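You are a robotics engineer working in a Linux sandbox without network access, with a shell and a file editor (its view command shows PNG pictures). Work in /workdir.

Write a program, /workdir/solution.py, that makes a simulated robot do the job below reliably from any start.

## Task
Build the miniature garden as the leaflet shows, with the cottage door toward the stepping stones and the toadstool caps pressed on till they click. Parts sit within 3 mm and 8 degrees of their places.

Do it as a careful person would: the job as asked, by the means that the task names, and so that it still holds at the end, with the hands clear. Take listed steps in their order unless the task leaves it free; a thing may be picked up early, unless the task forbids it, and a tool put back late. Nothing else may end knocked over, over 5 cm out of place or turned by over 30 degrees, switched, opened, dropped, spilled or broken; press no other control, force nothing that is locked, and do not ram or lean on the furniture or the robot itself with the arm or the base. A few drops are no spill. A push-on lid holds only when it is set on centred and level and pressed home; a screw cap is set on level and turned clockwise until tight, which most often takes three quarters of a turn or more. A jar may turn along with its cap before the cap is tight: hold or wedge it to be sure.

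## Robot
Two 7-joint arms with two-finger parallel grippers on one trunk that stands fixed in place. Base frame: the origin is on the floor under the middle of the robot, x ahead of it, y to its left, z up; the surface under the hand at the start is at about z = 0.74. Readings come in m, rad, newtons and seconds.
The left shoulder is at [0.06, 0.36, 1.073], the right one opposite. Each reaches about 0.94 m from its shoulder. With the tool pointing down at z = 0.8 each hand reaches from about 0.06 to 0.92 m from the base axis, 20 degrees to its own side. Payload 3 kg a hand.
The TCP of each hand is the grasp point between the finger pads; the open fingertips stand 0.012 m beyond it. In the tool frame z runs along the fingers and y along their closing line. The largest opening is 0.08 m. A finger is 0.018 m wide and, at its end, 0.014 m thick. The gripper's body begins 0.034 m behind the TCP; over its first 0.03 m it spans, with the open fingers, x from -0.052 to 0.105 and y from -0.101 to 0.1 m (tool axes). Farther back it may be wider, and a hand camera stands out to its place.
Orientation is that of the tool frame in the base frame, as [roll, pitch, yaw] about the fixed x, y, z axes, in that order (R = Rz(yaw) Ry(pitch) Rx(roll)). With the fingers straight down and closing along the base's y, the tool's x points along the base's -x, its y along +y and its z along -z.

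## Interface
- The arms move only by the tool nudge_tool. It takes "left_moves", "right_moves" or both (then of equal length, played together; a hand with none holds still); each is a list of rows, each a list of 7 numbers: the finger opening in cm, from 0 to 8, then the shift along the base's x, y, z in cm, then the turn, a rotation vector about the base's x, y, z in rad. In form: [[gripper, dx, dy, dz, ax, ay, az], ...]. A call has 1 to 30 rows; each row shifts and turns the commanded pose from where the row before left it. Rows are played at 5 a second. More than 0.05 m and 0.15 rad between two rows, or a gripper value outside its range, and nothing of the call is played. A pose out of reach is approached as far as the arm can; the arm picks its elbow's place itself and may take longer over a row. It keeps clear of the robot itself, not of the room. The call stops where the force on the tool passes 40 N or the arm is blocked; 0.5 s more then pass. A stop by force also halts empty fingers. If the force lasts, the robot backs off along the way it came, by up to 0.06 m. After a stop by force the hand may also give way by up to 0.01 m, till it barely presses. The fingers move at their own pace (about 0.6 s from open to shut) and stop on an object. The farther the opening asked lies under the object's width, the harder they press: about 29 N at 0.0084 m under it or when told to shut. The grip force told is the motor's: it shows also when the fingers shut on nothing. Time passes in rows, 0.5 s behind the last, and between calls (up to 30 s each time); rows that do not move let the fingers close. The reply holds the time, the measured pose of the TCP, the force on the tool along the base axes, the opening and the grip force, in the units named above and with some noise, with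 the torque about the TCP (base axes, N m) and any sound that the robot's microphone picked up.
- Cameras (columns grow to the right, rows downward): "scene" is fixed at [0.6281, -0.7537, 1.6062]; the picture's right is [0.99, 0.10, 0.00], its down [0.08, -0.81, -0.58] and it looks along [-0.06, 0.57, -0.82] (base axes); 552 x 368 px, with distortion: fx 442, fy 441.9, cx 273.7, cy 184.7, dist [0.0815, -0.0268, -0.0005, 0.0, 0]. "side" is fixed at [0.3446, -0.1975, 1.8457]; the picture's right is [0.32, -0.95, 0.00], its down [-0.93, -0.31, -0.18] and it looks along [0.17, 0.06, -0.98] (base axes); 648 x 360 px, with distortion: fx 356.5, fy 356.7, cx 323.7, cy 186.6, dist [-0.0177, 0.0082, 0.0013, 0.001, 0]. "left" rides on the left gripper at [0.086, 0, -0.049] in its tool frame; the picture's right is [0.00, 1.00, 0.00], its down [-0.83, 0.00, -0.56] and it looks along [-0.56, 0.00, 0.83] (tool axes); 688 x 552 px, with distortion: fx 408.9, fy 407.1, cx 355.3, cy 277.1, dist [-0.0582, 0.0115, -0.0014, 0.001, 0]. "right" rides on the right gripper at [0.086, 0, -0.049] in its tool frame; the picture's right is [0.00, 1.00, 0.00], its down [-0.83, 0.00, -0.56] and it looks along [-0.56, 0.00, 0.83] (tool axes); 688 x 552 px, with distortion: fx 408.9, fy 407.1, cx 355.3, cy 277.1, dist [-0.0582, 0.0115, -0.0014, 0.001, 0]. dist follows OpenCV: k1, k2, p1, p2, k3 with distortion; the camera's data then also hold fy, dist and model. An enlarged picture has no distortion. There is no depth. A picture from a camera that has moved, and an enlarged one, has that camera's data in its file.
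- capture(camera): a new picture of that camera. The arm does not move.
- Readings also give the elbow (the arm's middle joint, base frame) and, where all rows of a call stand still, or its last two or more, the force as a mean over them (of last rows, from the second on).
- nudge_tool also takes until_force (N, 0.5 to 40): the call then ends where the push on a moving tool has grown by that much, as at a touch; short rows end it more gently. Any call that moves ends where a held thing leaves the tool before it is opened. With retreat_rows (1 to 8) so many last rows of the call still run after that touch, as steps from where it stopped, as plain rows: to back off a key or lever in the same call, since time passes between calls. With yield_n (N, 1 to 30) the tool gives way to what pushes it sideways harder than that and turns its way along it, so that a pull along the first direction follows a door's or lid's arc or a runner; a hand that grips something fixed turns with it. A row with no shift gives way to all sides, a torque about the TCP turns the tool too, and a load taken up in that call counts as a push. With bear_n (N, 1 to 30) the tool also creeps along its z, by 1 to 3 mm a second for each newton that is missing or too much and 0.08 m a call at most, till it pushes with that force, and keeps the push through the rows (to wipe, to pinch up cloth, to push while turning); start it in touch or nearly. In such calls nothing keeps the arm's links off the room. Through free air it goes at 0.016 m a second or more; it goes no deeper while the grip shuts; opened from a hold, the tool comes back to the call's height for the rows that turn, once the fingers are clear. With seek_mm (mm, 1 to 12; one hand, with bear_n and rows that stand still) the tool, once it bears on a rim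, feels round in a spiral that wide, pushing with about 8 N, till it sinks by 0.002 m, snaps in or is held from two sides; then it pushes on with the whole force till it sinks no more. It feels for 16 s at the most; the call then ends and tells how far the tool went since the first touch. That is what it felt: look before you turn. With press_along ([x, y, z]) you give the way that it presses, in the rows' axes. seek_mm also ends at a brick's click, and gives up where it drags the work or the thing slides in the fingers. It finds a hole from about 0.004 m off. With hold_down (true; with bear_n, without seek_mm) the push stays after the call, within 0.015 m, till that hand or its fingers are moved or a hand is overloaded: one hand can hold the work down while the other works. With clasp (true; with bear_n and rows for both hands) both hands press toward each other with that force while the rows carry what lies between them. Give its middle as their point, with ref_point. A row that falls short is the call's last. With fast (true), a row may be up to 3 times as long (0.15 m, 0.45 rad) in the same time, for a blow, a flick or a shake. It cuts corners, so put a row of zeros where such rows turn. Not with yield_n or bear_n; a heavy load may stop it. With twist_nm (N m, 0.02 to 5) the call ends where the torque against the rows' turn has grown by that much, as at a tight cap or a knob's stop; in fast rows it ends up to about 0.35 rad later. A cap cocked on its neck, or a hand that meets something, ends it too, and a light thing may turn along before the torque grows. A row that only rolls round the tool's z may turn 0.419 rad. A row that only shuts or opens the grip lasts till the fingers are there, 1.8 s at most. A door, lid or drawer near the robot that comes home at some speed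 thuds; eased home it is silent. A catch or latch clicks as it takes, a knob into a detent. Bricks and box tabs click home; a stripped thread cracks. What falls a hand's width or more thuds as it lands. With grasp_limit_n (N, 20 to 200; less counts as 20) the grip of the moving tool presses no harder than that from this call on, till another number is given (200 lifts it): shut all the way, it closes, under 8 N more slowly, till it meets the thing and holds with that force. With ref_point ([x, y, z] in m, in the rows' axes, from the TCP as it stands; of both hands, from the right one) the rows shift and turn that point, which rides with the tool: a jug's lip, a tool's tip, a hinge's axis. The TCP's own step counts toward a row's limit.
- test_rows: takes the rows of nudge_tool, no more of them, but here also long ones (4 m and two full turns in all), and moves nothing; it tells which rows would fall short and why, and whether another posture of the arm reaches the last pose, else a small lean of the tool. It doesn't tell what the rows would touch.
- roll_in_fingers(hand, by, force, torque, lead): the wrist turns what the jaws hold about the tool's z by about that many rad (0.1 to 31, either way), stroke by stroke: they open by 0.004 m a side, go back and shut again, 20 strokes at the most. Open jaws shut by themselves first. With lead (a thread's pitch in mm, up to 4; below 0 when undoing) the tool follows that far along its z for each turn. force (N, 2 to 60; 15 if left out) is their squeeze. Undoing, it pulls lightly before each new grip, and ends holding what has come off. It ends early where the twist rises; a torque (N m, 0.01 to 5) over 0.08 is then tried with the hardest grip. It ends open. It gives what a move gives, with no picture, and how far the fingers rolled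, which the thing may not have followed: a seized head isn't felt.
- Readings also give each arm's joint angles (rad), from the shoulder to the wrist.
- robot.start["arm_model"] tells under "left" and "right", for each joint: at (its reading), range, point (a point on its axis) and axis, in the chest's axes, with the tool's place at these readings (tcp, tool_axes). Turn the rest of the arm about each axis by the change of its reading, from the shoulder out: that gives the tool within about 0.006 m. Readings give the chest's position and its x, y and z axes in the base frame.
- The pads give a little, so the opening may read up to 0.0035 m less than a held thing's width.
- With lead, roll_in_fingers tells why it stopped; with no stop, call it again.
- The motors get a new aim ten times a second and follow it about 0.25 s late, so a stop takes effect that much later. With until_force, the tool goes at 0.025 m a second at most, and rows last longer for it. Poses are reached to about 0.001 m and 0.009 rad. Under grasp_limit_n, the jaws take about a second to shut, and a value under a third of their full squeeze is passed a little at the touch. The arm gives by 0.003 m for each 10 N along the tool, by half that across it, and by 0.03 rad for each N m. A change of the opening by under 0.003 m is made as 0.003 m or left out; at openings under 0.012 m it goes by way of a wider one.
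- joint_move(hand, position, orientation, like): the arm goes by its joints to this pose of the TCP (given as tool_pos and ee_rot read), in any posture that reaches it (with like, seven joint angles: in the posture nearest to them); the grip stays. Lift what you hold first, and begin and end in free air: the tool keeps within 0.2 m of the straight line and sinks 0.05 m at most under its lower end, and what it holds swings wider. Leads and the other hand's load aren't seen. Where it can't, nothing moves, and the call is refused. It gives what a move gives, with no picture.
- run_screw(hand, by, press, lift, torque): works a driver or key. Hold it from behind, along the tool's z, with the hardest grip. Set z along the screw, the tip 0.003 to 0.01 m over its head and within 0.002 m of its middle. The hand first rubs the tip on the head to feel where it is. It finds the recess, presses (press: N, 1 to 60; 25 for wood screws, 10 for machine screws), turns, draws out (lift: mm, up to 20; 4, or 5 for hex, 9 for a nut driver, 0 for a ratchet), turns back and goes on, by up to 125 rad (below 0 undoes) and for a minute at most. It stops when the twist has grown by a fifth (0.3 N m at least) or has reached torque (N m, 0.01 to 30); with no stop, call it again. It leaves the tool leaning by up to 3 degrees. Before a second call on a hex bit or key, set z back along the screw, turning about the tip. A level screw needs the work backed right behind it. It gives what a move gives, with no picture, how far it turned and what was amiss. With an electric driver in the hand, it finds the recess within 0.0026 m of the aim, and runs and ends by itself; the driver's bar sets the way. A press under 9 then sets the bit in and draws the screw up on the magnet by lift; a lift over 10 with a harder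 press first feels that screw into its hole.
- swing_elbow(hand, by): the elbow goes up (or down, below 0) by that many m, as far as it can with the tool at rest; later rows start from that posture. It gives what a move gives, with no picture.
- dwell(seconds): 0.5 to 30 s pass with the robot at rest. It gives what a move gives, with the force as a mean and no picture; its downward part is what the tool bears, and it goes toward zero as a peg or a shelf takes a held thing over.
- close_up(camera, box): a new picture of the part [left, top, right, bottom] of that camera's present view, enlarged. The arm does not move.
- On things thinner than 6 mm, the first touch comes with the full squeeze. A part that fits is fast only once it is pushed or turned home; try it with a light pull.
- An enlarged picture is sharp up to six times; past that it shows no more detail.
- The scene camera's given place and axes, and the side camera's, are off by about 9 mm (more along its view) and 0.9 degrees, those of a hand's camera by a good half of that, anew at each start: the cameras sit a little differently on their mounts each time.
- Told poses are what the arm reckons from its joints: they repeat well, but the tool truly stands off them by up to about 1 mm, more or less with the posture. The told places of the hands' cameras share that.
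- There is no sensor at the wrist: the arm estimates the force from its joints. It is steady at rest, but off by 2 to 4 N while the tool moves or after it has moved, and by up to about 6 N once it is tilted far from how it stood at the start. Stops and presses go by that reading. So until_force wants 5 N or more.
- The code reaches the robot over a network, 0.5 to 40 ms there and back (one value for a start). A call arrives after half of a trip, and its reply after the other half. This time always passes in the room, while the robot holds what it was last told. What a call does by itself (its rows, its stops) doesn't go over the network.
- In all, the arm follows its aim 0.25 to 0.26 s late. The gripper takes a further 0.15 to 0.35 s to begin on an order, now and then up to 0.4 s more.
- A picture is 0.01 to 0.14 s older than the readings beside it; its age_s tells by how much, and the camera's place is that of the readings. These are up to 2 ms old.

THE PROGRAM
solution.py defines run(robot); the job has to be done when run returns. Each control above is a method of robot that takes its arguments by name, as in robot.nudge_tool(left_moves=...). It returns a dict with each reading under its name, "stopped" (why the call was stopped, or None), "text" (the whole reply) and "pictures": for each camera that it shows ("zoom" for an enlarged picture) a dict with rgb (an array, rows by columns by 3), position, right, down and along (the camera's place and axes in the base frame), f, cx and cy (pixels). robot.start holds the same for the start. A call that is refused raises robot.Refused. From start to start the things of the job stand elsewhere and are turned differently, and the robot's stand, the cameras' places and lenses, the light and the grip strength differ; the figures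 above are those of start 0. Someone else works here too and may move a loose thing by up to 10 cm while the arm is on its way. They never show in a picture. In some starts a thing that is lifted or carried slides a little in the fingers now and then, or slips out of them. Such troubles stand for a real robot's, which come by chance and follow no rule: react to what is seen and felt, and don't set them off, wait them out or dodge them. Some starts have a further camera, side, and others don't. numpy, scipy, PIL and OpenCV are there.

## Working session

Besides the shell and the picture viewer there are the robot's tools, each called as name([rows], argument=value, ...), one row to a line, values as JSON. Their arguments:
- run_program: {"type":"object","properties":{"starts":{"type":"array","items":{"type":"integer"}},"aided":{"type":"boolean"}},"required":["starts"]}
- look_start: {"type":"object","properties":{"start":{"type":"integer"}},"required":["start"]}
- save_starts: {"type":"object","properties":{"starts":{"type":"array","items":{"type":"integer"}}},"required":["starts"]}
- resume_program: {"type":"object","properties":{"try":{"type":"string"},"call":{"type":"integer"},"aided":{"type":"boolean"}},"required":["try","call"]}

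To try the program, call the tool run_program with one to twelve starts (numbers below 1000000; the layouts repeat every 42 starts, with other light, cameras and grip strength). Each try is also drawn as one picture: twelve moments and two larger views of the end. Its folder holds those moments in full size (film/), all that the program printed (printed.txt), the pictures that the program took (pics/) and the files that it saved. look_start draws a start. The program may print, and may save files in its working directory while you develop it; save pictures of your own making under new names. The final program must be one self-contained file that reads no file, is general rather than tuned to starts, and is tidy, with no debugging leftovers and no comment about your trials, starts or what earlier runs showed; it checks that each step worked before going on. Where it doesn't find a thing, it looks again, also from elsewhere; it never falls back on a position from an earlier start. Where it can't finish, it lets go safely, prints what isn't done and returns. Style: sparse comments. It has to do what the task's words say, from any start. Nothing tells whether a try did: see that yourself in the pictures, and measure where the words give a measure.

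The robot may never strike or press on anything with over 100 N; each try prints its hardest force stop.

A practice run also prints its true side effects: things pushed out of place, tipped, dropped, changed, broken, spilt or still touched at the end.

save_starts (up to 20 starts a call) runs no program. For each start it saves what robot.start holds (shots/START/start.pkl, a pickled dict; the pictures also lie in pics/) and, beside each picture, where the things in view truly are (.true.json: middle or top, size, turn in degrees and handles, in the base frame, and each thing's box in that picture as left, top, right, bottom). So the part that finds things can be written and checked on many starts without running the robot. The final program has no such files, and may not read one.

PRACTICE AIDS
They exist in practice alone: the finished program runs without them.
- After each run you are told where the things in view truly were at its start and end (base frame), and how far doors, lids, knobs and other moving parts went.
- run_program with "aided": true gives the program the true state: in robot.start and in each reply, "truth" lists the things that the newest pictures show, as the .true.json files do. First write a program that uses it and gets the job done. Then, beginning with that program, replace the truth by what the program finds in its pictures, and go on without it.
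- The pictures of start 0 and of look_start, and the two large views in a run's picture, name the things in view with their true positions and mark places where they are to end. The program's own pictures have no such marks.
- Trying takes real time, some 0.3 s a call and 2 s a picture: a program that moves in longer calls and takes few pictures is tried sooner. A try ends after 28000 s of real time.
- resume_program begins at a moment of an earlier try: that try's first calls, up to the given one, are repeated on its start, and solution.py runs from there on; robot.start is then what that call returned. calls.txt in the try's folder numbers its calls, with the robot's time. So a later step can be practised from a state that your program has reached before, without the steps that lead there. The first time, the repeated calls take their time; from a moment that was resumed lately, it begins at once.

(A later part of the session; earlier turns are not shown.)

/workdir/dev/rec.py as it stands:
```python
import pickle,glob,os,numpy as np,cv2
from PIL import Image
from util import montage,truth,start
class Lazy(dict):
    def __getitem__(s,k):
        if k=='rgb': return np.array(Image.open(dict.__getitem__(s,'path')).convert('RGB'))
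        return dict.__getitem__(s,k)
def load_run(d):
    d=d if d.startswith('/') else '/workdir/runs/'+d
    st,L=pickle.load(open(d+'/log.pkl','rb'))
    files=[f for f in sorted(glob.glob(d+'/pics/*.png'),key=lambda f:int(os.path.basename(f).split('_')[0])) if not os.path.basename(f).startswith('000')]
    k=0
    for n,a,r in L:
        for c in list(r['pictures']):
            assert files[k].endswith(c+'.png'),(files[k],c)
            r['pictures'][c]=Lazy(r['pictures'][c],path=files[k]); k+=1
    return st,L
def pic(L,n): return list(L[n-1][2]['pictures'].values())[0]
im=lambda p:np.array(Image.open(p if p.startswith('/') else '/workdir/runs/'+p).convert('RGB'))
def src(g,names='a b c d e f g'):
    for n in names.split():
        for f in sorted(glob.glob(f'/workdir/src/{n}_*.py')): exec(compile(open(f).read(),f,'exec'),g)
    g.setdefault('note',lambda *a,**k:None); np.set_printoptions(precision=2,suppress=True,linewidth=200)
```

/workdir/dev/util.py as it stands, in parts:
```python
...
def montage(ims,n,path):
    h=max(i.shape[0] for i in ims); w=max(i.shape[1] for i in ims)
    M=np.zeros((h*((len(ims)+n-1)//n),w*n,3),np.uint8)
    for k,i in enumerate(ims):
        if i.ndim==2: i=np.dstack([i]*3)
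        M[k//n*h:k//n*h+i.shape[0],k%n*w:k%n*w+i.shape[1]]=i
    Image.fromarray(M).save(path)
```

run_program(starts=[0,1,3,5,6,7,12,14,15,16,17,18], aided=true)

```text
start 0: the program ran to its end; ended at 474 s after 235 calls; force stops 0; side effects: none; picture: runs/012_start0/film.png
truly, at the start (base frame, m): garden base middle [0.564, -0.077, 0.752], turned -172.0 degrees; cottage middle [0.629, 0.252, 0.766], turned -146.0 degrees; footbridge middle [0.746, -0.201, 0.758], turned 96.0 degrees; picket fence middle [0.909, -0.34, 0.758], turned 165.0 degrees; picket fence middle [0.765, -0.311, 0.758], turned -11.0 degrees; fir trunk middle [0.574, 0.054, 0.774], turned -117.0 degrees; toadstool stem middle [0.396, -0.145, 0.757], turned -74.0 degrees; toadstool stem middle [0.58, -0.369, 0.757], turned -89.0 degrees; lamp post middle [0.674, 0.113, 0.773], turned -114.0 degrees; cottage roof middle [0.576, 0.155, 0.755], turned 115.0 degrees; chimney middle [0.383, -0.009, 0.759], turned 2.0 degrees; lower fir tier middle [0.819, 0.229, 0.752], turned -128.0 degrees; fir top middle [0.746, 0.041, 0.761], turned 179.0 degrees; toadstool cap middle [0.685, -0.36, 0.749], turned -10.0 degrees; toadstool cap middle [0.678, -0.465, 0.749], turned 117.0 degrees; plant cup middle [0.635, 0.402, 0.773], turned -90.0 degrees
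truly, at the end (base frame, m): garden base middle [0.564, -0.077, 0.752], turned -172.0 degrees; cottage middle [0.59, -0.115, 0.776], turned -173.0 degrees; footbridge middle [0.524, -0.043, 0.768], turned -172.0 degrees; picket fence middle [0.909, -0.34, 0.758], turned 165.0 degrees; picket fence middle [0.642, 0.0, 0.768], turned 8.0 degrees; fir trunk middle [0.664, -0.109, 0.784], turned -124.0 degrees; toadstool stem middle [0.396, -0.145, 0.757], turned -74.0 degrees; toadstool stem middle [0.58, -0.369, 0.757], turned -89.0 degrees; lamp post middle [0.459, -0.072, 0.783], turned -172.0 degrees; cottage roof middle [0.59, -0.115, 0.81], turned 8.0 degrees; chimney middle [0.591, -0.115, 0.829], turned 8.0 degrees; lower fir tier middle [0.663, -0.11, 0.792], turned -142.0 degrees; fir top middle [0.663, -0.109, 0.825], turned 178.0 degrees; toadstool cap middle [0.685, -0.36, 0.749], turned -10.0 degrees; toadstool cap middle [0.678, -0.465, 0.749], turned 117.0 degrees; middle slate middle [0.623, 0.6, 0.745], turned -90.0 degrees
Step 10: the picket fence cannot be grasped.
Step 10: the picket fence cannot be grasped.
Step 10: the picket fence cannot be grasped.
Step 10: the picket fence cannot be grasped.
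Step 10: the picket fence cannot be grasped.
Step 10: the picket fence cannot be grasped.
Step 10: the picket fence cannot be grasped.
Step 10: the picket fence cannot be grasped.
Not done: picket fence
VERDICT ['picket fence [223.   0.   0.]', 'toadstool stem [274.  10.   0.]', 'toadstool stem [120.  10.   0.]'] 5 [2.01 0.   1.  ]
real time 806 cpu 98

start 1: the program ran to its end; ended at 160 s after 84 calls; force stops 0; side effects: fairy cottage is still touched; picture: runs/012_start1/film.png
truly, at the start (base frame, m): garden base middle [0.518, -0.123, 0.752], turned -8.0 degrees; cottage middle [0.542, 0.046, 0.766], turned -27.0 degrees; footbridge middle [0.763, -0.392, 0.758], turned 104.0 degrees; picket fence middle [0.678, -0.359, 0.758], turned -64.0 degrees; picket fence middle [0.583, -0.564, 0.758], turned -158.0 degrees; fir trunk middle [0.709, -0.003, 0.774], turned -112.0 degrees; toadstool stem middle [0.95, -0.371, 0.757], turned -146.0 degrees; toadstool stem middle [0.536, -0.366, 0.757], turned 120.0 degrees; lamp post middle [0.638, 0.09, 0.773], turned -78.0 degrees; cottage roof middle [0.452, 0.042, 0.755], turned -81.0 degrees; chimney middle [0.374, 0.122, 0.759], turned -167.0 degrees; lower fir tier middle [0.729, 0.224, 0.752], turned -41.0 degrees; fir top middle [0.629, 0.181, 0.761], turned 133.0 degrees; toadstool cap middle [0.466, -0.333, 0.749], turned -45.0 degrees; toadstool cap middle [0.647, -0.271, 0.749], turned -164.0 degrees; spout middle [0.56, 0.345, 0.754], turned -90.0 degrees
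truly, at the end (base frame, m): garden base middle [0.518, -0.123, 0.752], turned -8.0 degrees; cottage middle [0.595, 0.561, 1.065], turned 0.0 degrees; footbridge middle [0.763, -0.392, 0.758], turned 104.0 degrees; picket fence middle [0.678, -0.359, 0.758], turned -64.0 degrees; picket fence middle [0.583, -0.564, 0.758], turned -158.0 degrees; fir trunk middle [0.431, -0.066, 0.784], turned -135.0 degrees; toadstool stem middle [0.95, -0.371, 0.757], turned -146.0 degrees; toadstool stem middle [0.536, -0.366, 0.757], turned 120.0 degrees; lamp post middle [0.638, 0.09, 0.773], turned -78.0 degrees; cottage roof middle [0.452, 0.042, 0.755], turned -81.0 degrees; chimney middle [0.374, 0.122, 0.759], turned -167.0 degrees; lower fir tier middle [0.729, 0.224, 0.752], turned -41.0 degrees; fir top middle [0.629, 0.181, 0.761], turned 133.0 degrees; toadstool cap middle [0.466, -0.333, 0.749], turned -45.0 degrees; toadstool cap middle [0.647, -0.271, 0.749], turned -164.0 degrees; middle slate middle [0.623, 0.55, 0.745], turned -90.0 degrees
Step 2: the cottage has shifted in the hand.
Step 2: there is no place to set the cottage down.
Step 2: there is no place to set the cottage down.
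Step 2: there is no place to set the cottage down.
Step 2: there is no place to set the cottage down.
Step 2: there is no place to set the cottage down.
Step 2: there is no place to set the cottage down.
Step 2: there is no place to set the cottage down.
Not done: cottage
VERDICT ['cottage [648. 287.   8.]', 'lower fir tier [415.  40.   0.]', 'cottage roof [133.  55.  73.]'] 13 [0.67 0.   0.  ]
real time 424 cpu 58

start 3: the program ran to its end; ended at 618 s after 327 calls; force stops 0; side effects: none; picture: runs/012_start3/film.png
truly, at the start (base frame, m): garden base middle [0.517, -0.08, 0.752], turned -2.0 degrees; cottage middle [0.651, 0.157, 0.766], turned 57.0 degrees; footbridge middle [0.757, -0.266, 0.758], turned -117.0 degrees; picket fence middle [0.407, -0.286, 0.758], turned 90.0 degrees; picket fence middle [0.732, -0.153, 0.758], turned 160.0 degrees; fir trunk middle [0.818, -0.078, 0.774], turned -65.0 degrees; toadstool stem middle [0.844, -0.501, 0.757], turned -23.0 degrees; toadstool stem middle [0.516, -0.283, 0.757], turned 150.0 degrees; lamp post middle [0.807, 0.142, 0.773], turned -121.0 degrees; cottage roof middle [0.484, 0.183, 0.755], turned 16.0 degrees; chimney middle [0.762, 0.022, 0.759], turned -51.0 degrees; lower fir tier middle [0.648, -0.236, 0.752], turned -28.0 degrees; fir top middle [0.527, 0.059, 0.761], turned 48.0 degrees; toadstool cap middle [0.604, -0.395, 0.749], turned -138.0 degrees; toadstool cap middle [0.791, -0.526, 0.749], turned 163.0 degrees; plant cup middle [0.685, 0.352, 0.773], turned -90.0 degrees
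truly, at the end (base frame, m): garden base middle [0.518, -0.08, 0.752], turned -2.0 degrees; cottage middle [0.499, -0.04, 0.776], turned -3.0 degrees; footbridge middle [0.551, -0.121, 0.768], turned -2.0 degrees; picket fence middle [0.426, -0.143, 0.768], turned 178.0 degrees; picket fence middle [0.613, -0.018, 0.768], turned -2.0 degrees; fir trunk middle [0.425, -0.032, 0.784], turned -52.0 degrees; toadstool stem middle [0.425, -0.092, 0.767], turned 36.0 degrees; toadstool stem middle [0.577, -0.06, 0.767], turned -89.0 degrees; lamp post middle [0.621, -0.105, 0.783], turned -92.0 degrees; cottage roof middle [0.499, -0.04, 0.81], turned -3.0 degrees; chimney middle [0.5, -0.04, 0.829], turned -3.0 degrees; lower fir tier middle [0.425, -0.032, 0.792], turned -12.0 degrees; fir top middle [0.425, -0.032, 0.825], turned 58.0 degrees; toadstool cap middle [0.425, -0.092, 0.788], turned -85.0 degrees; toadstool cap middle [0.577, -0.06, 0.788], turned -170.0 degrees; largest slate middle [0.59, 0.535, 0.745], turned -90.0 degrees
Step 14: the base is not where it was.
Step 14: the base is not where it was.
Step 14: the base is not where it was.
VERDICT ok 0 [1.75 0.   1.  ]
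real time 1007 cpu 85

start 5: the program ran to its end; ended at 547 s after 284 calls; force stops 0; side effects: none; picture: runs/012_start5/film.png
truly, at the start (base frame, m): garden base middle [0.655, -0.08, 0.752], turned -90.0 degrees; cottage middle [0.674, 0.168, 0.766], turned -158.0 degrees; footbridge middle [0.728, -0.357, 0.758], turned -33.0 degrees; picket fence middle [0.469, -0.242, 0.758], turned 50.0 degrees; picket fence middle [0.553, -0.297, 0.758], turned 169.0 degrees; fir trunk middle [0.574, 0.121, 0.774], turned -116.0 degrees; toadstool stem middle [0.506, -0.086, 0.757], turned -164.0 degrees; toadstool stem middle [0.772, -0.482, 0.757], turned 30.0 degrees; lamp post middle [0.797, 0.165, 0.773], turned -113.0 degrees; cottage roof middle [0.453, 0.156, 0.755], turned -111.0 degrees; chimney middle [0.512, 0.039, 0.759], turned 43.0 degrees; lower fir tier middle [0.687, 0.319, 0.752], turned 124.0 degrees; fir top middle [0.756, 0.093, 0.761], turned -104.0 degrees; toadstool cap middle [0.703, -0.28, 0.749], turned -16.0 degrees; toadstool cap middle [0.721, -0.42, 0.749], turned 1.0 degrees; spout middle [0.61, 0.395, 0.754], turned -90.0 degrees
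truly, at the end (base frame, m): garden base middle [0.655, -0.08, 0.752], turned -90.0 degrees; cottage middle [0.695, -0.06, 0.776], turned -90.0 degrees; footbridge middle [0.615, -0.115, 0.768], turned 90.0 degrees; picket fence middle [0.589, 0.008, 0.768], turned 90.0 degrees; picket fence middle [0.721, -0.171, 0.768], turned -90.0 degrees; fir trunk middle [0.7, 0.014, 0.784], turned -121.0 degrees; toadstool stem middle [0.677, -0.138, 0.767], turned -159.0 degrees; toadstool stem middle [0.64, 0.012, 0.767], turned 0.0 degrees; lamp post middle [0.635, -0.183, 0.783], turned -90.0 degrees; cottage roof middle [0.695, -0.06, 0.81], turned -90.0 degrees; chimney middle [0.696, -0.061, 0.829], turned 0.0 degrees; lower fir tier middle [0.7, 0.013, 0.792], turned 110.0 degrees; fir top middle [0.7, 0.014, 0.825], turned -170.0 degrees; toadstool cap middle [0.677, -0.139, 0.789], turned 0.0 degrees; toadstool cap middle [0.64, 0.012, 0.788], turned -29.0 degrees; largest slate middle [0.59, 0.585, 0.745], turned -90.0 degrees
VERDICT ok 0 [1.41 1.   0.  ]
real time 915 cpu 81

start 6: the program ran to its end; ended at 624 s after 312 calls; force stops 0; side effects: none; picture: runs/012_start6/film.png
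truly, at the start (base frame, m): garden base middle [0.649, -0.094, 0.752], turned -167.0 degrees; cottage middle [0.338, 0.127, 0.766], turned 138.0 degrees; footbridge middle [0.588, -0.387, 0.758], turned -57.0 degrees; picket fence middle [0.817, -0.502, 0.758], turned 87.0 degrees; picket fence middle [0.719, -0.297, 0.758], turned 140.0 degrees; fir trunk middle [0.7, 0.099, 0.774], turned -88.0 degrees; toadstool stem middle [0.735, -0.485, 0.757], turned 115.0 degrees; toadstool stem middle [0.582, -0.284, 0.757], turned -69.0 degrees; lamp post middle [0.744, 0.06, 0.773], turned -92.0 degrees; cottage roof middle [0.544, 0.175, 0.755], turned 73.0 degrees; chimney middle [0.755, 0.155, 0.759], turned 103.0 degrees; lower fir tier middle [0.57, 0.072, 0.752], turned 128.0 degrees; fir top middle [0.639, 0.253, 0.761], turned 173.0 degrees; toadstool cap middle [0.454, -0.188, 0.749], turned 12.0 degrees; toadstool cap middle [0.905, -0.319, 0.749], turned -91.0 degrees; spout middle [0.56, 0.395, 0.754], turned -90.0 degrees
truly, at the end (base frame, m): garden base middle [0.649, -0.094, 0.752], turned -167.0 degrees; cottage middle [0.678, -0.129, 0.776], turned -167.0 degrees; footbridge middle [0.606, -0.064, 0.768], turned 13.0 degrees; picket fence middle [0.72, -0.01, 0.768], turned 13.0 degrees; picket fence middle [0.575, -0.179, 0.768], turned -167.0 degrees; fir trunk middle [0.751, -0.117, 0.784], turned -101.0 degrees; toadstool stem middle [0.598, -0.128, 0.767], turned 93.0 degrees; toadstool stem middle [0.736, -0.059, 0.767], turned -82.0 degrees; lamp post middle [0.543, -0.098, 0.783], turned -167.0 degrees; cottage roof middle [0.679, -0.129, 0.81], turned -167.0 degrees; chimney middle [0.679, -0.129, 0.829], turned -167.0 degrees;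 lower fir tier middle [0.752, -0.117, 0.792], turned 93.0 degrees; fir top middle [0.751, -0.118, 0.825], turned 173.0 degrees; toadstool cap middle [0.737, -0.059, 0.789], turned 64.0 degrees; toadstool cap middle [0.905, -0.319, 0.749], turned -91.0 degrees; middle slate middle [0.623, 0.6, 0.745], turned -90.0 degrees
Step 14: the toadstool cap cannot be grasped.
Step 14: the toadstool cap cannot be grasped.
Step 14: the toadstool cap cannot be grasped.
Step 14: the toadstool cap cannot be grasped.
Step 14: the toadstool cap cannot be grasped.
Step 14: the toadstool cap cannot be grasped.
Step 14: the toadstool cap cannot be grasped.
Step 14: the toadstool cap cannot be grasped.
Not done: toadstool cap
VERDICT ['toadstool cap [156.   1.   0.]'] 1 [1.76 1.   0.  ]
real time 991 cpu 99

start 7: the program ran to its end; ended at 322 s after 125 calls; force stops 0; side effects: none; picture: runs/012_start7/film.png
truly, at the start (base frame, m): garden base middle [0.559, -0.055, 0.752], turned 155.0 degrees; cottage middle [0.938, 0.273, 0.766], turned 167.0 degrees; footbridge middle [0.592, -0.26, 0.758], turned 134.0 degrees; picket fence middle [0.737, -0.394, 0.758], turned 123.0 degrees; picket fence middle [0.802, -0.32, 0.758], turned 128.0 degrees; fir trunk middle [0.721, 0.192, 0.774], turned -123.0 degrees; toadstool stem middle [0.928, -0.299, 0.757], turned 161.0 degrees; toadstool stem middle [0.829, -0.38, 0.757], turned -138.0 degrees; lamp post middle [0.654, 0.228, 0.773], turned -103.0 degrees; cottage roof middle [0.617, 0.329, 0.755], turned 85.0 degrees; chimney middle [0.562, 0.357, 0.759], turned 118.0 degrees; lower fir tier middle [0.511, 0.151, 0.752], turned -36.0 degrees; fir top middle [0.458, 0.277, 0.761], turned -110.0 degrees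; toadstool cap middle [0.719, -0.468, 0.749], turned -108.0 degrees; toadstool cap middle [0.713, -0.227, 0.749], turned 123.0 degrees; spout middle [0.61, 0.445, 0.754], turned -90.0 degrees
truly, at the end (base frame, m): garden base middle [0.559, -0.055, 0.752], turned 155.0 degrees; cottage middle [0.938, 0.273, 0.766], turned 167.0 degrees; footbridge middle [0.592, -0.26, 0.758], turned 134.0 degrees; picket fence middle [0.737, -0.394, 0.758], turned 123.0 degrees; picket fence middle [0.802, -0.32, 0.758], turned 128.0 degrees; fir trunk middle [0.625, -0.136, 0.784], turned -158.0 degrees; toadstool stem middle [0.928, -0.299, 0.757], turned 161.0 degrees; toadstool stem middle [0.829, -0.38, 0.757], turned -138.0 degrees; lamp post middle [0.654, 0.228, 0.773], turned -103.0 degrees; cottage roof middle [0.617, 0.329, 0.755], turned 85.0 degrees; chimney middle [0.562, 0.357, 0.759], turned 118.0 degrees; lower fir tier middle [0.511, 0.151, 0.752], turned -36.0 degrees; fir top middle [0.458, 0.277, 0.761], turned -110.0 degrees; toadstool cap middle [0.719, -0.468, 0.749], turned -108.0 degrees; toadstool cap middle [0.713, -0.227, 0.749], turned 123.0 degrees; plant cup middle [0.685, 0.452, 0.773], turned -90.0 degrees
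Step 2: the cottage's door was not seen.
Step 2: the cottage cannot be grasped.
Step 2: the cottage cannot be grasped.
Step 2: the cottage cannot be grasped.
Step 2: the cottage cannot be grasped.
Step 2: the cottage cannot be grasped.
Step 2: the cottage cannot be grasped.
Step 2: the cottage cannot be grasped.
Not done: cottage
VERDICT ['cottage [531.  10.  12.]', 'lower fir tier [308.  40.   0.]', 'cottage roof [432.  55.  70.]'] 13 [0.52 0.   0.  ]
real time 736 cpu 200

start 12: the program ran to its end; ended at 271 s after 146 calls; force stops 0; side effects: none; picture: runs/012_start12/film.png
truly, at the start (base frame, m): garden base middle [0.673, 0.011, 0.752], turned -171.0 degrees; cottage middle [0.936, 0.355, 0.766], turned -135.0 degrees; footbridge middle [0.834, -0.277, 0.758], turned 72.0 degrees; picket fence middle [0.59, -0.312, 0.758], turned -7.0 degrees; picket fence middle [0.947, -0.318, 0.758], turned 170.0 degrees; fir trunk middle [0.835, 0.179, 0.774], turned -119.0 degrees; toadstool stem middle [0.756, 0.188, 0.757], turned -34.0 degrees; toadstool stem middle [0.763, -0.249, 0.757], turned 37.0 degrees; lamp post middle [0.824, 0.294, 0.773], turned -127.0 degrees; cottage roof middle [0.607, 0.167, 0.755], turned 149.0 degrees; chimney middle [0.595, 0.458, 0.759], turned 37.0 degrees; lower fir tier middle [0.754, 0.287, 0.752], turned 71.0 degrees; fir top middle [0.677, 0.419, 0.761], turned -20.0 degrees; toadstool cap middle [0.684, -0.209, 0.749], turned -174.0 degrees; toadstool cap middle [0.759, -0.178, 0.749], turned 96.0 degrees; spout middle [0.66, 0.495, 0.754], turned -90.0 degrees
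truly, at the end (base frame, m): garden base middle [0.673, 0.011, 0.752], turned -171.0 degrees; cottage middle [0.936, 0.355, 0.766], turned -135.0 degrees; footbridge middle [0.834, -0.277, 0.758], turned 72.0 degrees; picket fence middle [0.59, -0.312, 0.758], turned -7.0 degrees; picket fence middle [0.947, -0.318, 0.758], turned 170.0 degrees; fir trunk middle [0.773, -0.02, 0.784], turned -126.0 degrees; toadstool stem middle [0.756, 0.188, 0.757], turned -34.0 degrees; toadstool stem middle [0.763, -0.249, 0.757], turned 37.0 degrees; lamp post middle [0.824, 0.294, 0.773], turned -127.0 degrees; cottage roof middle [0.607, 0.167, 0.755], turned 149.0 degrees; chimney middle [0.595, 0.458, 0.759], turned 37.0 degrees; lower fir tier middle [0.754, 0.287, 0.752], turned 71.0 degrees; fir top middle [0.677, 0.419, 0.761], turned -20.0 degrees; toadstool cap middle [0.684, -0.209, 0.749], turned -174.0 degrees; toadstool cap middle [0.759, -0.178, 0.749], turned 96.0 degrees; smallest slate middle [0.645, 0.565, 0.745], turned -90.0 degrees
Step 1: the fir trunk has shifted in the hand.
Step 2: the cottage cannot be grasped.
Step 2: the cottage cannot be grasped.
Step 2: the cottage cannot be grasped.
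Step 2: the cottage cannot be grasped.
Step 2: the cottage cannot be grasped.
Step 2: the cottage cannot be grasped.
Step 2: the cottage cannot be grasped.
Step 2: the cottage cannot be grasped.
Not done: cottage
VERDICT ['cottage [448.  10.  36.]', 'lower fir tier [306.  40.   0.]', 'cottage roof [213.  55.  40.]'] 13 [1.26 0.   0.  ]
real time 605 cpu 99

start 14: the program ran to its end; ended at 235 s after 107 calls; force stops 0; side effects: fairy cottage is still touched; picture: runs/012_start14/film.png
truly, at the start (base frame, m): garden base middle [0.605, 0.02, 0.752], turned -90.0 degrees; cottage middle [0.395, 0.066, 0.766], turned -154.0 degrees; footbridge middle [0.731, -0.286, 0.758], turned 171.0 degrees; picket fence middle [0.653, -0.264, 0.758], turned -133.0 degrees; picket fence middle [0.492, -0.172, 0.758], turned 37.0 degrees; fir trunk middle [0.576, 0.199, 0.774], turned -61.0 degrees; toadstool stem middle [0.81, -0.274, 0.757], turned -29.0 degrees; toadstool stem middle [0.565, -0.26, 0.757], turned -113.0 degrees; lamp post middle [0.653, 0.293, 0.773], turned -66.0 degrees; cottage roof middle [0.349, 0.214, 0.755], turned -23.0 degrees; chimney middle [0.657, 0.257, 0.759], turned 122.0 degrees; lower fir tier middle [0.526, 0.273, 0.752], turned -131.0 degrees; fir top middle [0.739, -0.078, 0.761], turned -46.0 degrees; toadstool cap middle [0.677, -0.194, 0.749], turned 102.0 degrees; toadstool cap middle [0.539, -0.338, 0.749], turned 103.0 degrees; spout middle [0.56, 0.495, 0.754], turned -90.0 degrees
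truly, at the end (base frame, m): garden base middle [0.605, 0.02, 0.752], turned -90.0 degrees; cottage middle [0.388, 0.079, 0.834], turned -154.0 degrees; footbridge middle [0.731, -0.286, 0.758], turned 171.0 degrees; picket fence middle [0.653, -0.264, 0.758], turned -133.0 degrees; picket fence middle [0.492, -0.172, 0.758], turned 37.0 degrees; fir trunk middle [0.65, 0.114, 0.784], turned -61.0 degrees; toadstool stem middle [0.81, -0.274, 0.757], turned -29.0 degrees; toadstool stem middle [0.565, -0.26, 0.757], turned -113.0 degrees; lamp post middle [0.653, 0.293, 0.773], turned -66.0 degrees; cottage roof middle [0.349, 0.214, 0.755], turned -23.0 degrees; chimney middle [0.657, 0.257, 0.759], turned 122.0 degrees; lower fir tier middle [0.526, 0.273, 0.752], turned -131.0 degrees; fir top middle [0.739, -0.078, 0.761], turned -46.0 degrees; toadstool cap middle [0.677, -0.194, 0.749], turned 102.0 degrees; toadstool cap middle [0.539, -0.338, 0.749], turned 103.0 degrees
Step 2: there is no free way for the left arm.
Step 2: there is no free way for the left arm.
Step 2: there is no free way for the left arm.
Step 2: there is no free way for the left arm.
Step 2: there is no free way for the left arm.
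Step 2: there is no free way for the left arm.
Step 2: there is no free way for the left arm.
Step 2: there is no free way for the left arm.
Not done: cottage
Traceback (most recent call last):
  File "solution.py", line 1706, in run
    _run(rec)
    ~~~~^^^^^
  File "solution.py", line 1643, in run
    Job(robot).build()
    ~~~~~~~~~~~~~~~~^^
  File "solution.py", line 1639, in build
    self.travel(arm, arm.rest)
    ~~~~~~~~~~~^^^^^^^^^^^^^^^
  File "solution.py", line 1276, in travel
    raise Mishap(f"there is no free way for the {arm.side} arm")
<run_path>.Mishap: there is no free way for the left arm

real time 560 cpu 129

start 15: the program ran to its end; ended at 529 s after 341 calls; force stops 0; side effects: fairy trunk is still touched; picture: runs/012_start15/film.png
truly, at the start (base frame, m): garden base middle [0.593, 0.02, 0.752], turned 100.0 degrees; cottage middle [0.422, 0.349, 0.766], turned 174.0 degrees; footbridge middle [0.871, -0.247, 0.758], turned 35.0 degrees; picket fence middle [0.751, 0.022, 0.758], turned -179.0 degrees; picket fence middle [0.395, 0.001, 0.758], turned -120.0 degrees; fir trunk middle [0.538, 0.208, 0.774], turned -94.0 degrees; toadstool stem middle [0.681, -0.3, 0.757], turned -30.0 degrees; toadstool stem middle [0.575, -0.375, 0.757], turned -114.0 degrees; lamp post middle [0.724, 0.325, 0.773], turned -103.0 degrees; cottage roof middle [0.856, 0.348, 0.755], turned 66.0 degrees; chimney middle [0.363, 0.155, 0.759], turned 132.0 degrees; lower fir tier middle [0.591, 0.295, 0.752], turned -166.0 degrees; fir top middle [0.7, 0.211, 0.761], turned -47.0 degrees; toadstool cap middle [0.746, -0.164, 0.749], turned 49.0 degrees; toadstool cap middle [0.499, -0.272, 0.749], turned -104.0 degrees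; plant cup middle [0.635, 0.502, 0.773], turned -90.0 degrees
truly, at the end (base frame, m): garden base middle [0.594, 0.019, 0.752], turned 100.0 degrees; cottage middle [0.422, 0.349, 0.766], turned 174.0 degrees; footbridge middle [0.871, -0.247, 0.758], turned 35.0 degrees; picket fence middle [0.751, 0.022, 0.758], turned -179.0 degrees; picket fence middle [0.395, 0.001, 0.758], turned -120.0 degrees; fir trunk middle [0.598, 0.56, 1.09], turned -75.0 degrees; toadstool stem middle [0.681, -0.3, 0.757], turned -30.0 degrees; toadstool stem middle [0.575, -0.375, 0.757], turned -114.0 degrees; lamp post middle [0.724, 0.325, 0.773], turned -103.0 degrees; cottage roof middle [0.856, 0.348, 0.755], turned 66.0 degrees; chimney middle [0.363, 0.155, 0.759], turned 132.0 degrees; lower fir tier middle [0.591, 0.295, 0.752], turned -166.0 degrees; fir top middle [0.7, 0.211, 0.761], turned -47.0 degrees; toadstool cap middle [0.746, -0.164, 0.749], turned 49.0 degrees; toadstool cap middle [0.499, -0.272, 0.749], turned -104.0 degrees; plant cup middle [0.635, 0.502, 0.773], turned -90.0 degrees
Step 1: the fir trunk does not go in.
Step 1: the fir trunk does not go in.
Step 1: the fir trunk does not go in.
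Step 1: the fir trunk does not go in.
Step 1: the fir trunk does not go in.
Step 1: the fir trunk does not go in.
Step 1: the fir trunk does not go in.
Step 1: the fir trunk does not go in.
Not done: fir trunk
VERDICT ['fir trunk [642. 305.  17.]', 'cottage [382.  10.  74.]', 'lower fir tier [377.  40.   0.]'] 14 [0. 0. 0.]
real time 1021 cpu 121

start 16: the program ran to its end; ended at 486 s after 233 calls; force stops 0; side effects: none; picture: runs/012_start16/film.png
truly, at the start (base frame, m): garden base middle [0.536, 0.016, 0.752], turned -170.0 degrees; cottage middle [0.69, 0.351, 0.766], turned 116.0 degrees; footbridge middle [0.785, -0.259, 0.758], turned 1.0 degrees; picket fence middle [0.724, -0.093, 0.758], turned 59.0 degrees; picket fence middle [0.554, -0.319, 0.758], turned 125.0 degrees; fir trunk middle [0.628, 0.181, 0.774], turned -79.0 degrees; toadstool stem middle [0.49, -0.186, 0.757], turned 34.0 degrees; toadstool stem middle [0.614, -0.163, 0.757], turned 57.0 degrees; lamp post middle [0.706, 0.212, 0.773], turned -110.0 degrees; cottage roof middle [0.78, 0.054, 0.755], turned 126.0 degrees; chimney middle [0.605, 0.395, 0.759], turned -139.0 degrees; lower fir tier middle [0.806, 0.295, 0.752], turned -103.0 degrees; fir top middle [0.497, 0.177, 0.761], turned 50.0 degrees; toadstool cap middle [0.562, -0.148, 0.749], turned 3.0 degrees; toadstool cap middle [0.81, -0.04, 0.749], turned -79.0 degrees; spout middle [0.61, 0.445, 0.754], turned -90.0 degrees
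truly, at the end (base frame, m): garden base middle [0.536, 0.016, 0.752], turned -170.0 degrees; cottage middle [0.563, -0.019, 0.776], turned -169.0 degrees; footbridge middle [0.494, 0.049, 0.768], turned 11.0 degrees; picket fence middle [0.752, -0.111, 0.745], turned 59.0 degrees; picket fence middle [0.542, -0.22, 0.745], turned 86.0 degrees; fir trunk middle [0.637, -0.011, 0.784], turned -88.0 degrees; toadstool stem middle [0.49, -0.186, 0.757], turned 34.0 degrees; toadstool stem middle [0.614, -0.163, 0.757], turned 57.0 degrees; lamp post middle [0.43, 0.018, 0.783], turned -169.0 degrees; cottage roof middle [0.563, -0.019, 0.81], turned 11.0 degrees; chimney middle [0.563, -0.019, 0.829], turned -169.0 degrees; lower fir tier middle [0.637, -0.011, 0.792], turned -137.0 degrees; fir top middle [0.637, -0.011, 0.825], turned 30.0 degrees; toadstool cap middle [0.562, -0.148, 0.749], turned 3.0 degrees; toadstool cap middle [0.81, -0.04, 0.749], turned -79.0 degrees; plant cup middle [0.685, 0.452, 0.773], turned -90.0 degrees
Step 9: the right arm was stopped: stopped in row 10 (right hand): the held thing left the tool; the commanded pose is now the measured one.
Step 9: the right arm was stopped: stopped in row 12 (right hand): the held thing left the tool; the commanded pose is now the measured one.
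Step 9: the picket fence cannot be grasped.
Step 9: the picket fence cannot be grasped.
Step 9: the picket fence cannot be grasped.
Step 9: the picket fence cannot be grasped.
Step 9: the picket fence cannot be grasped.
Step 9: the picket fence cannot be grasped.
Not done: picket fence
VERDICT ['picket fence [251.  14.  98.]', 'picket fence [177.  14.  98.]', 'toadstool stem [210.  10.   0.]'] 6 [1.17 0.   1.  ]
real time 806 cpu 107

start 17: the program ran to its end; ended at 537 s after 280 calls; force stops 0; side effects: none; picture: runs/012_start17/film.png
truly, at the start (base frame, m): garden base middle [0.537, -0.07, 0.752], turned -85.0 degrees; cottage middle [0.704, -0.096, 0.766], turned -65.0 degrees; footbridge middle [0.601, -0.438, 0.758], turned 65.0 degrees; picket fence middle [0.572, -0.317, 0.758], turned 149.0 degrees; picket fence middle [0.703, -0.273, 0.758], turned 73.0 degrees; fir trunk middle [0.728, 0.037, 0.774], turned -76.0 degrees; toadstool stem middle [0.778, -0.177, 0.757], turned 109.0 degrees; toadstool stem middle [0.798, -0.284, 0.757], turned 48.0 degrees; lamp post middle [0.633, 0.291, 0.773], turned -111.0 degrees; cottage roof middle [0.837, 0.246, 0.755], turned -30.0 degrees; chimney middle [0.726, 0.099, 0.759], turned 164.0 degrees; lower fir tier middle [0.599, 0.359, 0.752], turned 105.0 degrees; fir top middle [0.445, 0.177, 0.761], turned 135.0 degrees; toadstool cap middle [0.441, -0.294, 0.749], turned 139.0 degrees; toadstool cap middle [0.706, -0.412, 0.749], turned 110.0 degrees; spout middle [0.56, 0.445, 0.754], turned -90.0 degrees
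truly, at the end (base frame, m): garden base middle [0.537, -0.07, 0.752], turned -85.0 degrees; cottage middle [0.575, -0.047, 0.776], turned -85.0 degrees; footbridge middle [0.501, -0.109, 0.768], turned 95.0 degrees; picket fence middle [0.611, -0.156, 0.768], turned -85.0 degrees; picket fence middle [0.464, 0.011, 0.768], turned 95.0 degrees; fir trunk middle [0.574, 0.027, 0.784], turned -81.0 degrees; toadstool stem middle [0.514, 0.02, 0.767], turned 59.0 degrees; toadstool stem middle [0.565, -0.126, 0.767], turned 84.0 degrees; lamp post middle [0.526, -0.175, 0.783], turned -175.0 degrees; cottage roof middle [0.576, -0.048, 0.81], turned -85.0 degrees; chimney middle [0.576, -0.048, 0.829], turned 95.0 degrees; lower fir tier middle [0.574, 0.027, 0.792], turned 116.0 degrees; fir top middle [0.573, 0.027, 0.825], turned 135.0 degrees; toadstool cap middle [0.565, -0.126, 0.788], turned 164.0 degrees; toadstool cap middle [0.514, 0.02, 0.788], turned 75.0 degrees; plant cup middle [0.635, 0.452, 0.773], turned -90.0 degrees
VERDICT ok 0 [1.67 0.   0.  ]
real time 837 cpu 79

start 18: the program ran to its end; ended at 460 s after 216 calls; force stops 0; side effects: none; picture: runs/012_start18/film.png
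truly, at the start (base frame, m): garden base middle [0.542, -0.128, 0.752], turned -95.0 degrees; cottage middle [0.577, 0.057, 0.766], turned -49.0 degrees; footbridge middle [0.804, -0.159, 0.758], turned 96.0 degrees; picket fence middle [0.707, -0.065, 0.758], turned 168.0 degrees; picket fence middle [0.716, -0.129, 0.758], turned 62.0 degrees; fir trunk middle [0.742, 0.051, 0.774], turned -93.0 degrees; toadstool stem middle [0.714, 0.004, 0.757], turned -138.0 degrees; toadstool stem middle [0.756, 0.089, 0.757], turned -144.0 degrees; lamp post middle [0.774, 0.207, 0.773], turned -78.0 degrees; cottage roof middle [0.474, 0.188, 0.755], turned 81.0 degrees; chimney middle [0.543, 0.369, 0.759], turned 66.0 degrees; lower fir tier middle [0.635, 0.286, 0.752], turned 2.0 degrees; fir top middle [0.702, 0.153, 0.761], turned 77.0 degrees; toadstool cap middle [0.784, -0.263, 0.749], turned -6.0 degrees; toadstool cap middle [0.513, -0.306, 0.749], turned -41.0 degrees; spout middle [0.61, 0.395, 0.754], turned -90.0 degrees
truly, at the end (base frame, m): garden base middle [0.542, -0.128, 0.752], turned -95.0 degrees; cottage middle [0.584, -0.112, 0.776], turned -95.0 degrees; footbridge middle [0.804, -0.159, 0.758], turned 96.0 degrees; picket fence middle [0.707, -0.065, 0.758], turned 168.0 degrees; picket fence middle [0.716, -0.129, 0.758], turned 62.0 degrees; fir trunk middle [0.596, -0.039, 0.784], turned -104.0 degrees; toadstool stem middle [0.714, 0.004, 0.757], turned -138.0 degrees; toadstool stem middle [0.756, 0.089, 0.757], turned -144.0 degrees; lamp post middle [0.512, -0.23, 0.783], turned 176.0 degrees; cottage roof middle [0.584, -0.112, 0.81], turned -95.0 degrees; chimney middle [0.584, -0.112, 0.829], turned -94.0 degrees; lower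 fir tier middle [0.597, -0.039, 0.792], turned -105.0 degrees; fir top middle [0.596, -0.039, 0.825], turned 15.0 degrees; toadstool cap middle [0.784, -0.263, 0.749], turned -6.0 degrees; toadstool cap middle [0.513, -0.306, 0.749], turned -41.0 degrees; largest slate middle [0.59, 0.585, 0.745], turned -90.0 degrees
Step 2: the cottage is not where it was.
Step 8: the footbridge cannot be grasped.
Step 8: the footbridge cannot be grasped.
Step 8: the footbridge cannot be grasped.
Step 8: the footbridge cannot be grasped.
Step 8: the footbridge cannot be grasped.
Step 8: the footbridge cannot be grasped.
Step 8: the footbridge cannot be grasped.
Step 8: the footbridge cannot be grasped.
Not done: footbridge
VERDICT ['footbridge [305.  10.  11.]', 'picket fence [225.  10.  83.]', 'picket fence [151.  10.  23.]'] 7 [2.11 0.   1.  ]
real time 773 cpu 106
```

```bash
cd /workdir/runs; sed -i 's/stopped in row \([0-9]*\) (\([a-z]*\) hand): the force on the tool changed by as much as was asked[^[]*/touch \1 /' 012_*/notes.txt; echo == 1; grep -A14 "STEP 1 " 012_start1/notes.txt | cut -c1-170; echo == 14;  grep -A10 "STEP 1 " 012_start14/notes.txt | cut -c1-170; echo == 15; grep -v sighting 012_start15/notes.txt | head -48 | grep -v "leaflet" | cut -c1-170; echo == 3; grep -A22 "STEP 13 " 012_start3/notes.txt | cut -c1-170
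```

```text
== 1
54 STEP 1 cottage
56 door colour [-0.07 -0.19  0.12]
56 chosen 0.08 ('left', array([540.82,  46.75, 739.51]), (40, 0, 0, 90))
58 refit cottage [541.05  46.87 739.74] [0.23 0.12 0.24] [-0.   -0.   -0.02] 0.95
61 grip 39.7 40 [ 0.4 -1.6 -1.4] [-0.31 -0.07 -0.46]
63 held [ 0.21 -0.05  0.46] [-0.08  0.64 -0.42] tilt 0.6 0.55
64 held [-31.48  -0.37 -13.59] [  0.36 -47.03   0.32] tilt 47.09 0.6
66 base [-0.51 -0.25 -0.3 ] 0.03 0.78
67 held [-3.29 -0.31  0.15] [ 0.1  -0.11  0.15] tilt 0.33 0.64
68 held [-6.05 -0.32  0.54] [ 0.41 -1.92  0.04] tilt 2.09 0.66
69 hover [ 2.71 -1.15 15.78] [ 3.3 -1.5  7.6]
70 stopped touch 4 [-0.1 -1.  -2.1] 39.0
70 down [ 2.22 -1.72 14.99] [-0.1 -1.  -2.1] 
72 base [ 0.16 -0.21  0.16] -0.0 0.78
73 held [-0.97 -0.01 -2.21] [-0.06 -1.17 -0.04] tilt 3.26 0.64
== 14
90 STEP 1 cottage
92 door colour [-0.46  0.66 -1.43]
92 chosen 7.88 ('left', array([395.84,  67.07, 739.14]), (48, -30, 0, 180))
94 refit cottage [395.87  66.78 739.43] [ 0.03 -0.29  0.29] [-0.  -0.   0.1] 0.96
97 grip 47.5 48 [1.  2.1 0.3] [-0.31  0.26  0.6 ]
99 held [ 0.74 -0.19 -0.72] [ 0.01  0.44 -0.04] tilt 0.42 0.95
99 MISHAP there is no free way for the left arm
100 held [0.01 0.   0.01] [-0.02 -0.02 -0.02] tilt 0.4 0.94
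100 MISHAP there is no free way for the left arm
101 held [ 0.  0. -0.] [-0. -0. -0.] tilt 0.4 0.94
101 MISHAP there is no free way for the left arm
== 15
9 lawn [597.  16. 740.] 100.0 0.75
19 lawn [ 582. -668.  740.] 96.0 0.21
19 lawn [ 756. -641.  740.] 96.0 0.21
19 lawn [600.  16. 740.] 100.0 0.81
19 lawn [597.  16. 740.] 100.0 0.75
19 lawn [597.  16. 740.] 100.0 0.83
19 lawn [597.  22. 740.] 100.0 0.54
19 lawn [597.  19. 740.] 100.0 0.59
19 lawn [591.  22. 740.] 100.0 0.56
19 lawn [591.  22. 740.] 100.0 0.75
19 calibrated right 7 [593.58  19.42 740.05] 99.54 [-0.92 -2.92 -3.67] [2.4  5.71 4.84] 0.97
28 lawn [591.  25. 740.] 100.0 0.63
38 lawn [582. 220. 740.] 98.0 0.28
38 lawn [630. 223. 740.] 96.0 0.2
38 lawn [600.  25. 740.] 98.0 0.69
38 lawn [591.  25. 740.] 98.0 0.64
38 lawn [597.  19. 740.] 98.0 0.69
38 lawn [594.  25. 740.] 96.0 0.51
38 lawn [594.  16. 740.] 100.0 0.4
38 lawn [588.  25. 740.] 96.0 0.42
38 lawn [591.  16. 740.] 96.0 0.43
38 calibrated left 4 [594.99  20.99 740.03] 99.46 [  3.16  -3.04 -19.04] [-9.32 -5.95 -9.  ] 0.99
38 surveyed 1010.0 [(array([813.95,  30.75, 739.79]), np.float64(-0.6531738673730105)), (array([599.9 , 538.04, 739.99]), np.float64(-0.04767433649505852))] 12 3269
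38 STEP 0 fir trunk
56 lawn [ 654. -785.  740.] 160.0 0.23
56 lawn [ 804. -725.  740.] -140.0 0.23
56 lawn [594.  19. 740.] 100.0 0.86
56 base [-0.46 -0.12  0.68] 0.09 0.88
74 lawn [ 570. -158.  740.] -95.0 0.27
74 lawn [ 684. -725.  740.] 5.0 0.22
74 lawn [594.  19. 740.] 100.0 0.82
74 base [ 0.38  0.21 -0.9 ] -0.0 0.9
74 chosen 0.01 ('left', array([537.83, 207.38, 739.55]), (8, 0, 0, 0))
76 refit fir trunk [537.63 207.67 739.54] [-0.2   0.3  -0.01] [-0.  0. -0.] 0.96
79 grip 7.2 8 [ 1.5  1.5 -0.5] [-0.44  1.06 -0.17]
81 held [0.05 1.06 0.1 ] [-0.83  0.67 -0.02] tilt 1.15 0.66
82 held [ 1.44  1.03 -0.29] [ 0.03  7.3  -0.05] tilt 7.33 0.74
84 base [ 0.2  -0.07  0.18] -0.16 0.79
85 held [ 0.2  -0.03 -0.43] [ 0.05 -0.18 -0.  ] tilt 0.17 0.69
86 held [ 3.13  0.27 -5.22] [ 0.44 -7.95 -0.06] tilt 7.76 0.93
87 hover [ 0.51  0.26 12.86] [1.  1.8 4.4]
88 stopped touch 4 [1.5 1.2 0.3] 7.2
== 3
279 STEP 13 toadstool cap
279 chosen 0.03 ('right', array([ 791.73, -526.59,  740.06]), (32, 0, 0, 0))
281 refit toadstool cap [ 790.68 -526.33  739.83] [-1.04  0.26 -0.23] [0. 0. 0.] 0.94
284 grip 30.7 32 [-2.2  0.3  0.3] [0.27 0.72 0.36]
286 held [-0.21  1.28  0.61] [-0.15  0.41 -0.02] tilt 0.5 0.91
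288 base [-0.18  1.44 -0.19] -0.08 0.43
288 MISHAP the base is not where it was
294 lawn [519. -80. 740.] 0.0 0.61
294 base [ 0.93  0.61 -1.23] -0.01 0.65
295 held [ 0.01  0.09 -0.02] [ 0.04 -0.11 -0.01] tilt 0.29 0.85
297 base [-0.25  0.39 -0.14] -0.08 0.42
297 MISHAP the base is not where it was
303 lawn [519. -80. 740.] 0.0 0.62
303 base [-0.08  0.16  0.19] 0.04 0.6
304 held [-0.01 -0.    0.05] [ 0.03 -0.06 -0.01] tilt 0.2 0.86
306 base [-0.35 -0.25 -0.16] -0.12 0.45
306 MISHAP the base is not where it was
312 lawn [519. -80. 740.] 0.0 0.62
312 base [ 0.31 -0.29 -0.11] 0.08 0.63
313 held [-0.02 -0.    0.02] [ 0.04 -0.12 -0.  ] tilt 0.27 0.86
315 base [-0.5  -0.26 -0.07] -0.18 0.47
316 refit toadstool stem [576.94 -60.66 749.29] [-0.74  0.34 -0.02] [-0.  0. -0.] 0.94
317 held [ 0.05 -0.02  0.01] [-0.01  0.19 -0.01] tilt 0.48 0.84
```

```bash
cd /workdir/runs; echo == 16; grep -A32 "STEP 8 " 012_start16/notes.txt | cut -c1-220 | grep -v lawn; grep -h "surveyed" 012_*/notes.txt | sed 's/array//g; s/np.float64//g; s/\(\.[0-9]\)[0-9]*/\1/g' | cut -c1-150; grep -h "grip .* 4 \[" 01[12]_*/notes.txt | cut -c1-40 | tr '\n' ';'
```

```text
== 16
173 STEP 8 picket fence
173 chosen 6.5 ('right', array([ 553.38, -318.62,  739.52]), (54, 10, 0, 0))
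175 refit picket fence [ 553.74 -317.64  740.11] [0.36 0.97 0.59] [-0.    0.    0.02] 0.97
178 grip 53.6 54 [ 0.3 -0.5 -0.8] [-0.43  0.35 -0.41]
180 held [ 0.09  0.86 -0.13] [-0.17  0.03  0.02] tilt 0.19 0.99
181 stopped stopped in row 10 (right hand): the held thing left the tool; the commanded pose is now the measured one [-0.8 -0.7 -0.9] 42.7
181 MISHAP the right arm was stopped: stopped in row 10 (right hand): the held thing left the tool; the commanded pose is now the measured one
187 sighting picket fence [ 558.47 -220.18  745.63] -94.48 96.52 1.51
187 chosen 6.54 ('right', array([722.69, -92.66, 740.12]), (54, 10, 0, 0))
189 refit picket fence [722.97 -92.56 739.81] [ 0.28  0.1  -0.32] [-0.   -0.   -0.21] 0.96
192 grip 53.6 54 [ 0.3 -0.8 -0.6] [ 0.71 -0.48 -0.41]
193 stopped stopped in row 12 (right hand): the held thing left the tool; the commanded pose is now the measured one [-1.1  0.3 -1.2] 0.0
193 MISHAP the right arm was stopped: stopped in row 12 (right hand): the held thing left the tool; the commanded pose is now the measured one
200 sighting picket fence [ 736.58 -101.25  747.19] 60.28 97.7 1.22
200 chosen inf None
200 chosen inf None
200 MISHAP the picket fence cannot be grasped
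206 chosen inf None
206 chosen inf None
206 MISHAP the picket fence cannot be grasped
212 chosen inf None
38 surveyed 1010.0 [(([816.1, -79.7, 739.8]), (0.0)), (([814.6, 807.7, 740.0]), (-0.0))] 14 8170
38 surveyed 1010.0 [(([ 775.3, -103.4,  739.5]), (-1.7)), (([816.5, 759.6, 739.9]), (-0.1))] 14 8552
38 surveyed 1112.0 [(([903.2,  13.6, 739.5]), (2.8)), (([701.4, 766.2, 740.  ]), (-0.0))] 14 3677
38 surveyed 1010.0 [(([807.9,  10.8 , 739.8]), (3.3)), (([601.4 , 768.3, 739.9]), (-0.1))] 13 4890
38 surveyed 1010.0 [(([813.9,  30.7, 739.7]), (-0.6)), (([599.9 , 538.0, 739.9]), (-0.0))] 12 3269
38 surveyed 1061.0 [(([850.2,  -1.3, 740.0]), (-0.2)), (([865.9, 859.4, 740.0]), (0.1))] 14 7528
38 surveyed 1013.0 [(([823.0, -19.9, 740.0]), (-0.4)), (([820.1 , 858.8, 740.0]), (-0.6))] 14 7910
38 surveyed 1061.0 [(([867.5, -79.4, 739.9]), (-0.0)), (([867.6, 593.4, 740.  ]), (-0.0))] 14 8337
40 surveyed 1061.0 [(([ 867.4, -130.7 ,  739.4]), (0.3)), (([867.8, 759.4, 740.0]), (0.0))] 14 8582
38 surveyed 1061.0 [(([867.3, -79.0, 739.9]), (-0.0)), (([866.0, 591.9, 740.0]), (-0.1))] 14 8242
38 surveyed 1010.0 [(([812.4, -70.3, 739.8]), (-0.2)), (([815.8, 809.3, 739.9]), (0.0))] 14 7990
38 surveyed 1061.0 [(([782.3,   1.2, 739.6]), (-3.9)), (([866.0, 857.9, 740.0]), (0.1))] 14 7919
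217 grip 3.6 4 [ 0.5  0.1 -2. ] [0.65 0.;210 grip 3.6 4 [-0.1  1.1 -1.2] [-0.36 -;195 grip 3.7 4 [-0.4  1.   0.5] [-0.22  ;217 grip 3.5 4 [-0.9 -0.1  0.3] [-0.21 -;199 grip 3.4 4 [ 1.6  0.  -0.1] [-0.23  ;201 grip 3.6 4 [-0.9  1.1  1.7] [-0.04  ;
```

```bash
cd /workdir/dev; python3 - <<'E'
from rec import *
f=['012_start1/dbg_063_held.jpg','012_start1/dbg_064_held.jpg','012_start15/dbg_081_held.jpg','012_start15/dbg_086_held.jpg','012_start3/dbg_288_base.jpg','012_start16/dbg_180_held.jpg']
montage([cv2.resize(im(x),(560,450)) for x in f],3,'/tmp/m.png')
E
```

```text
(no output)
```

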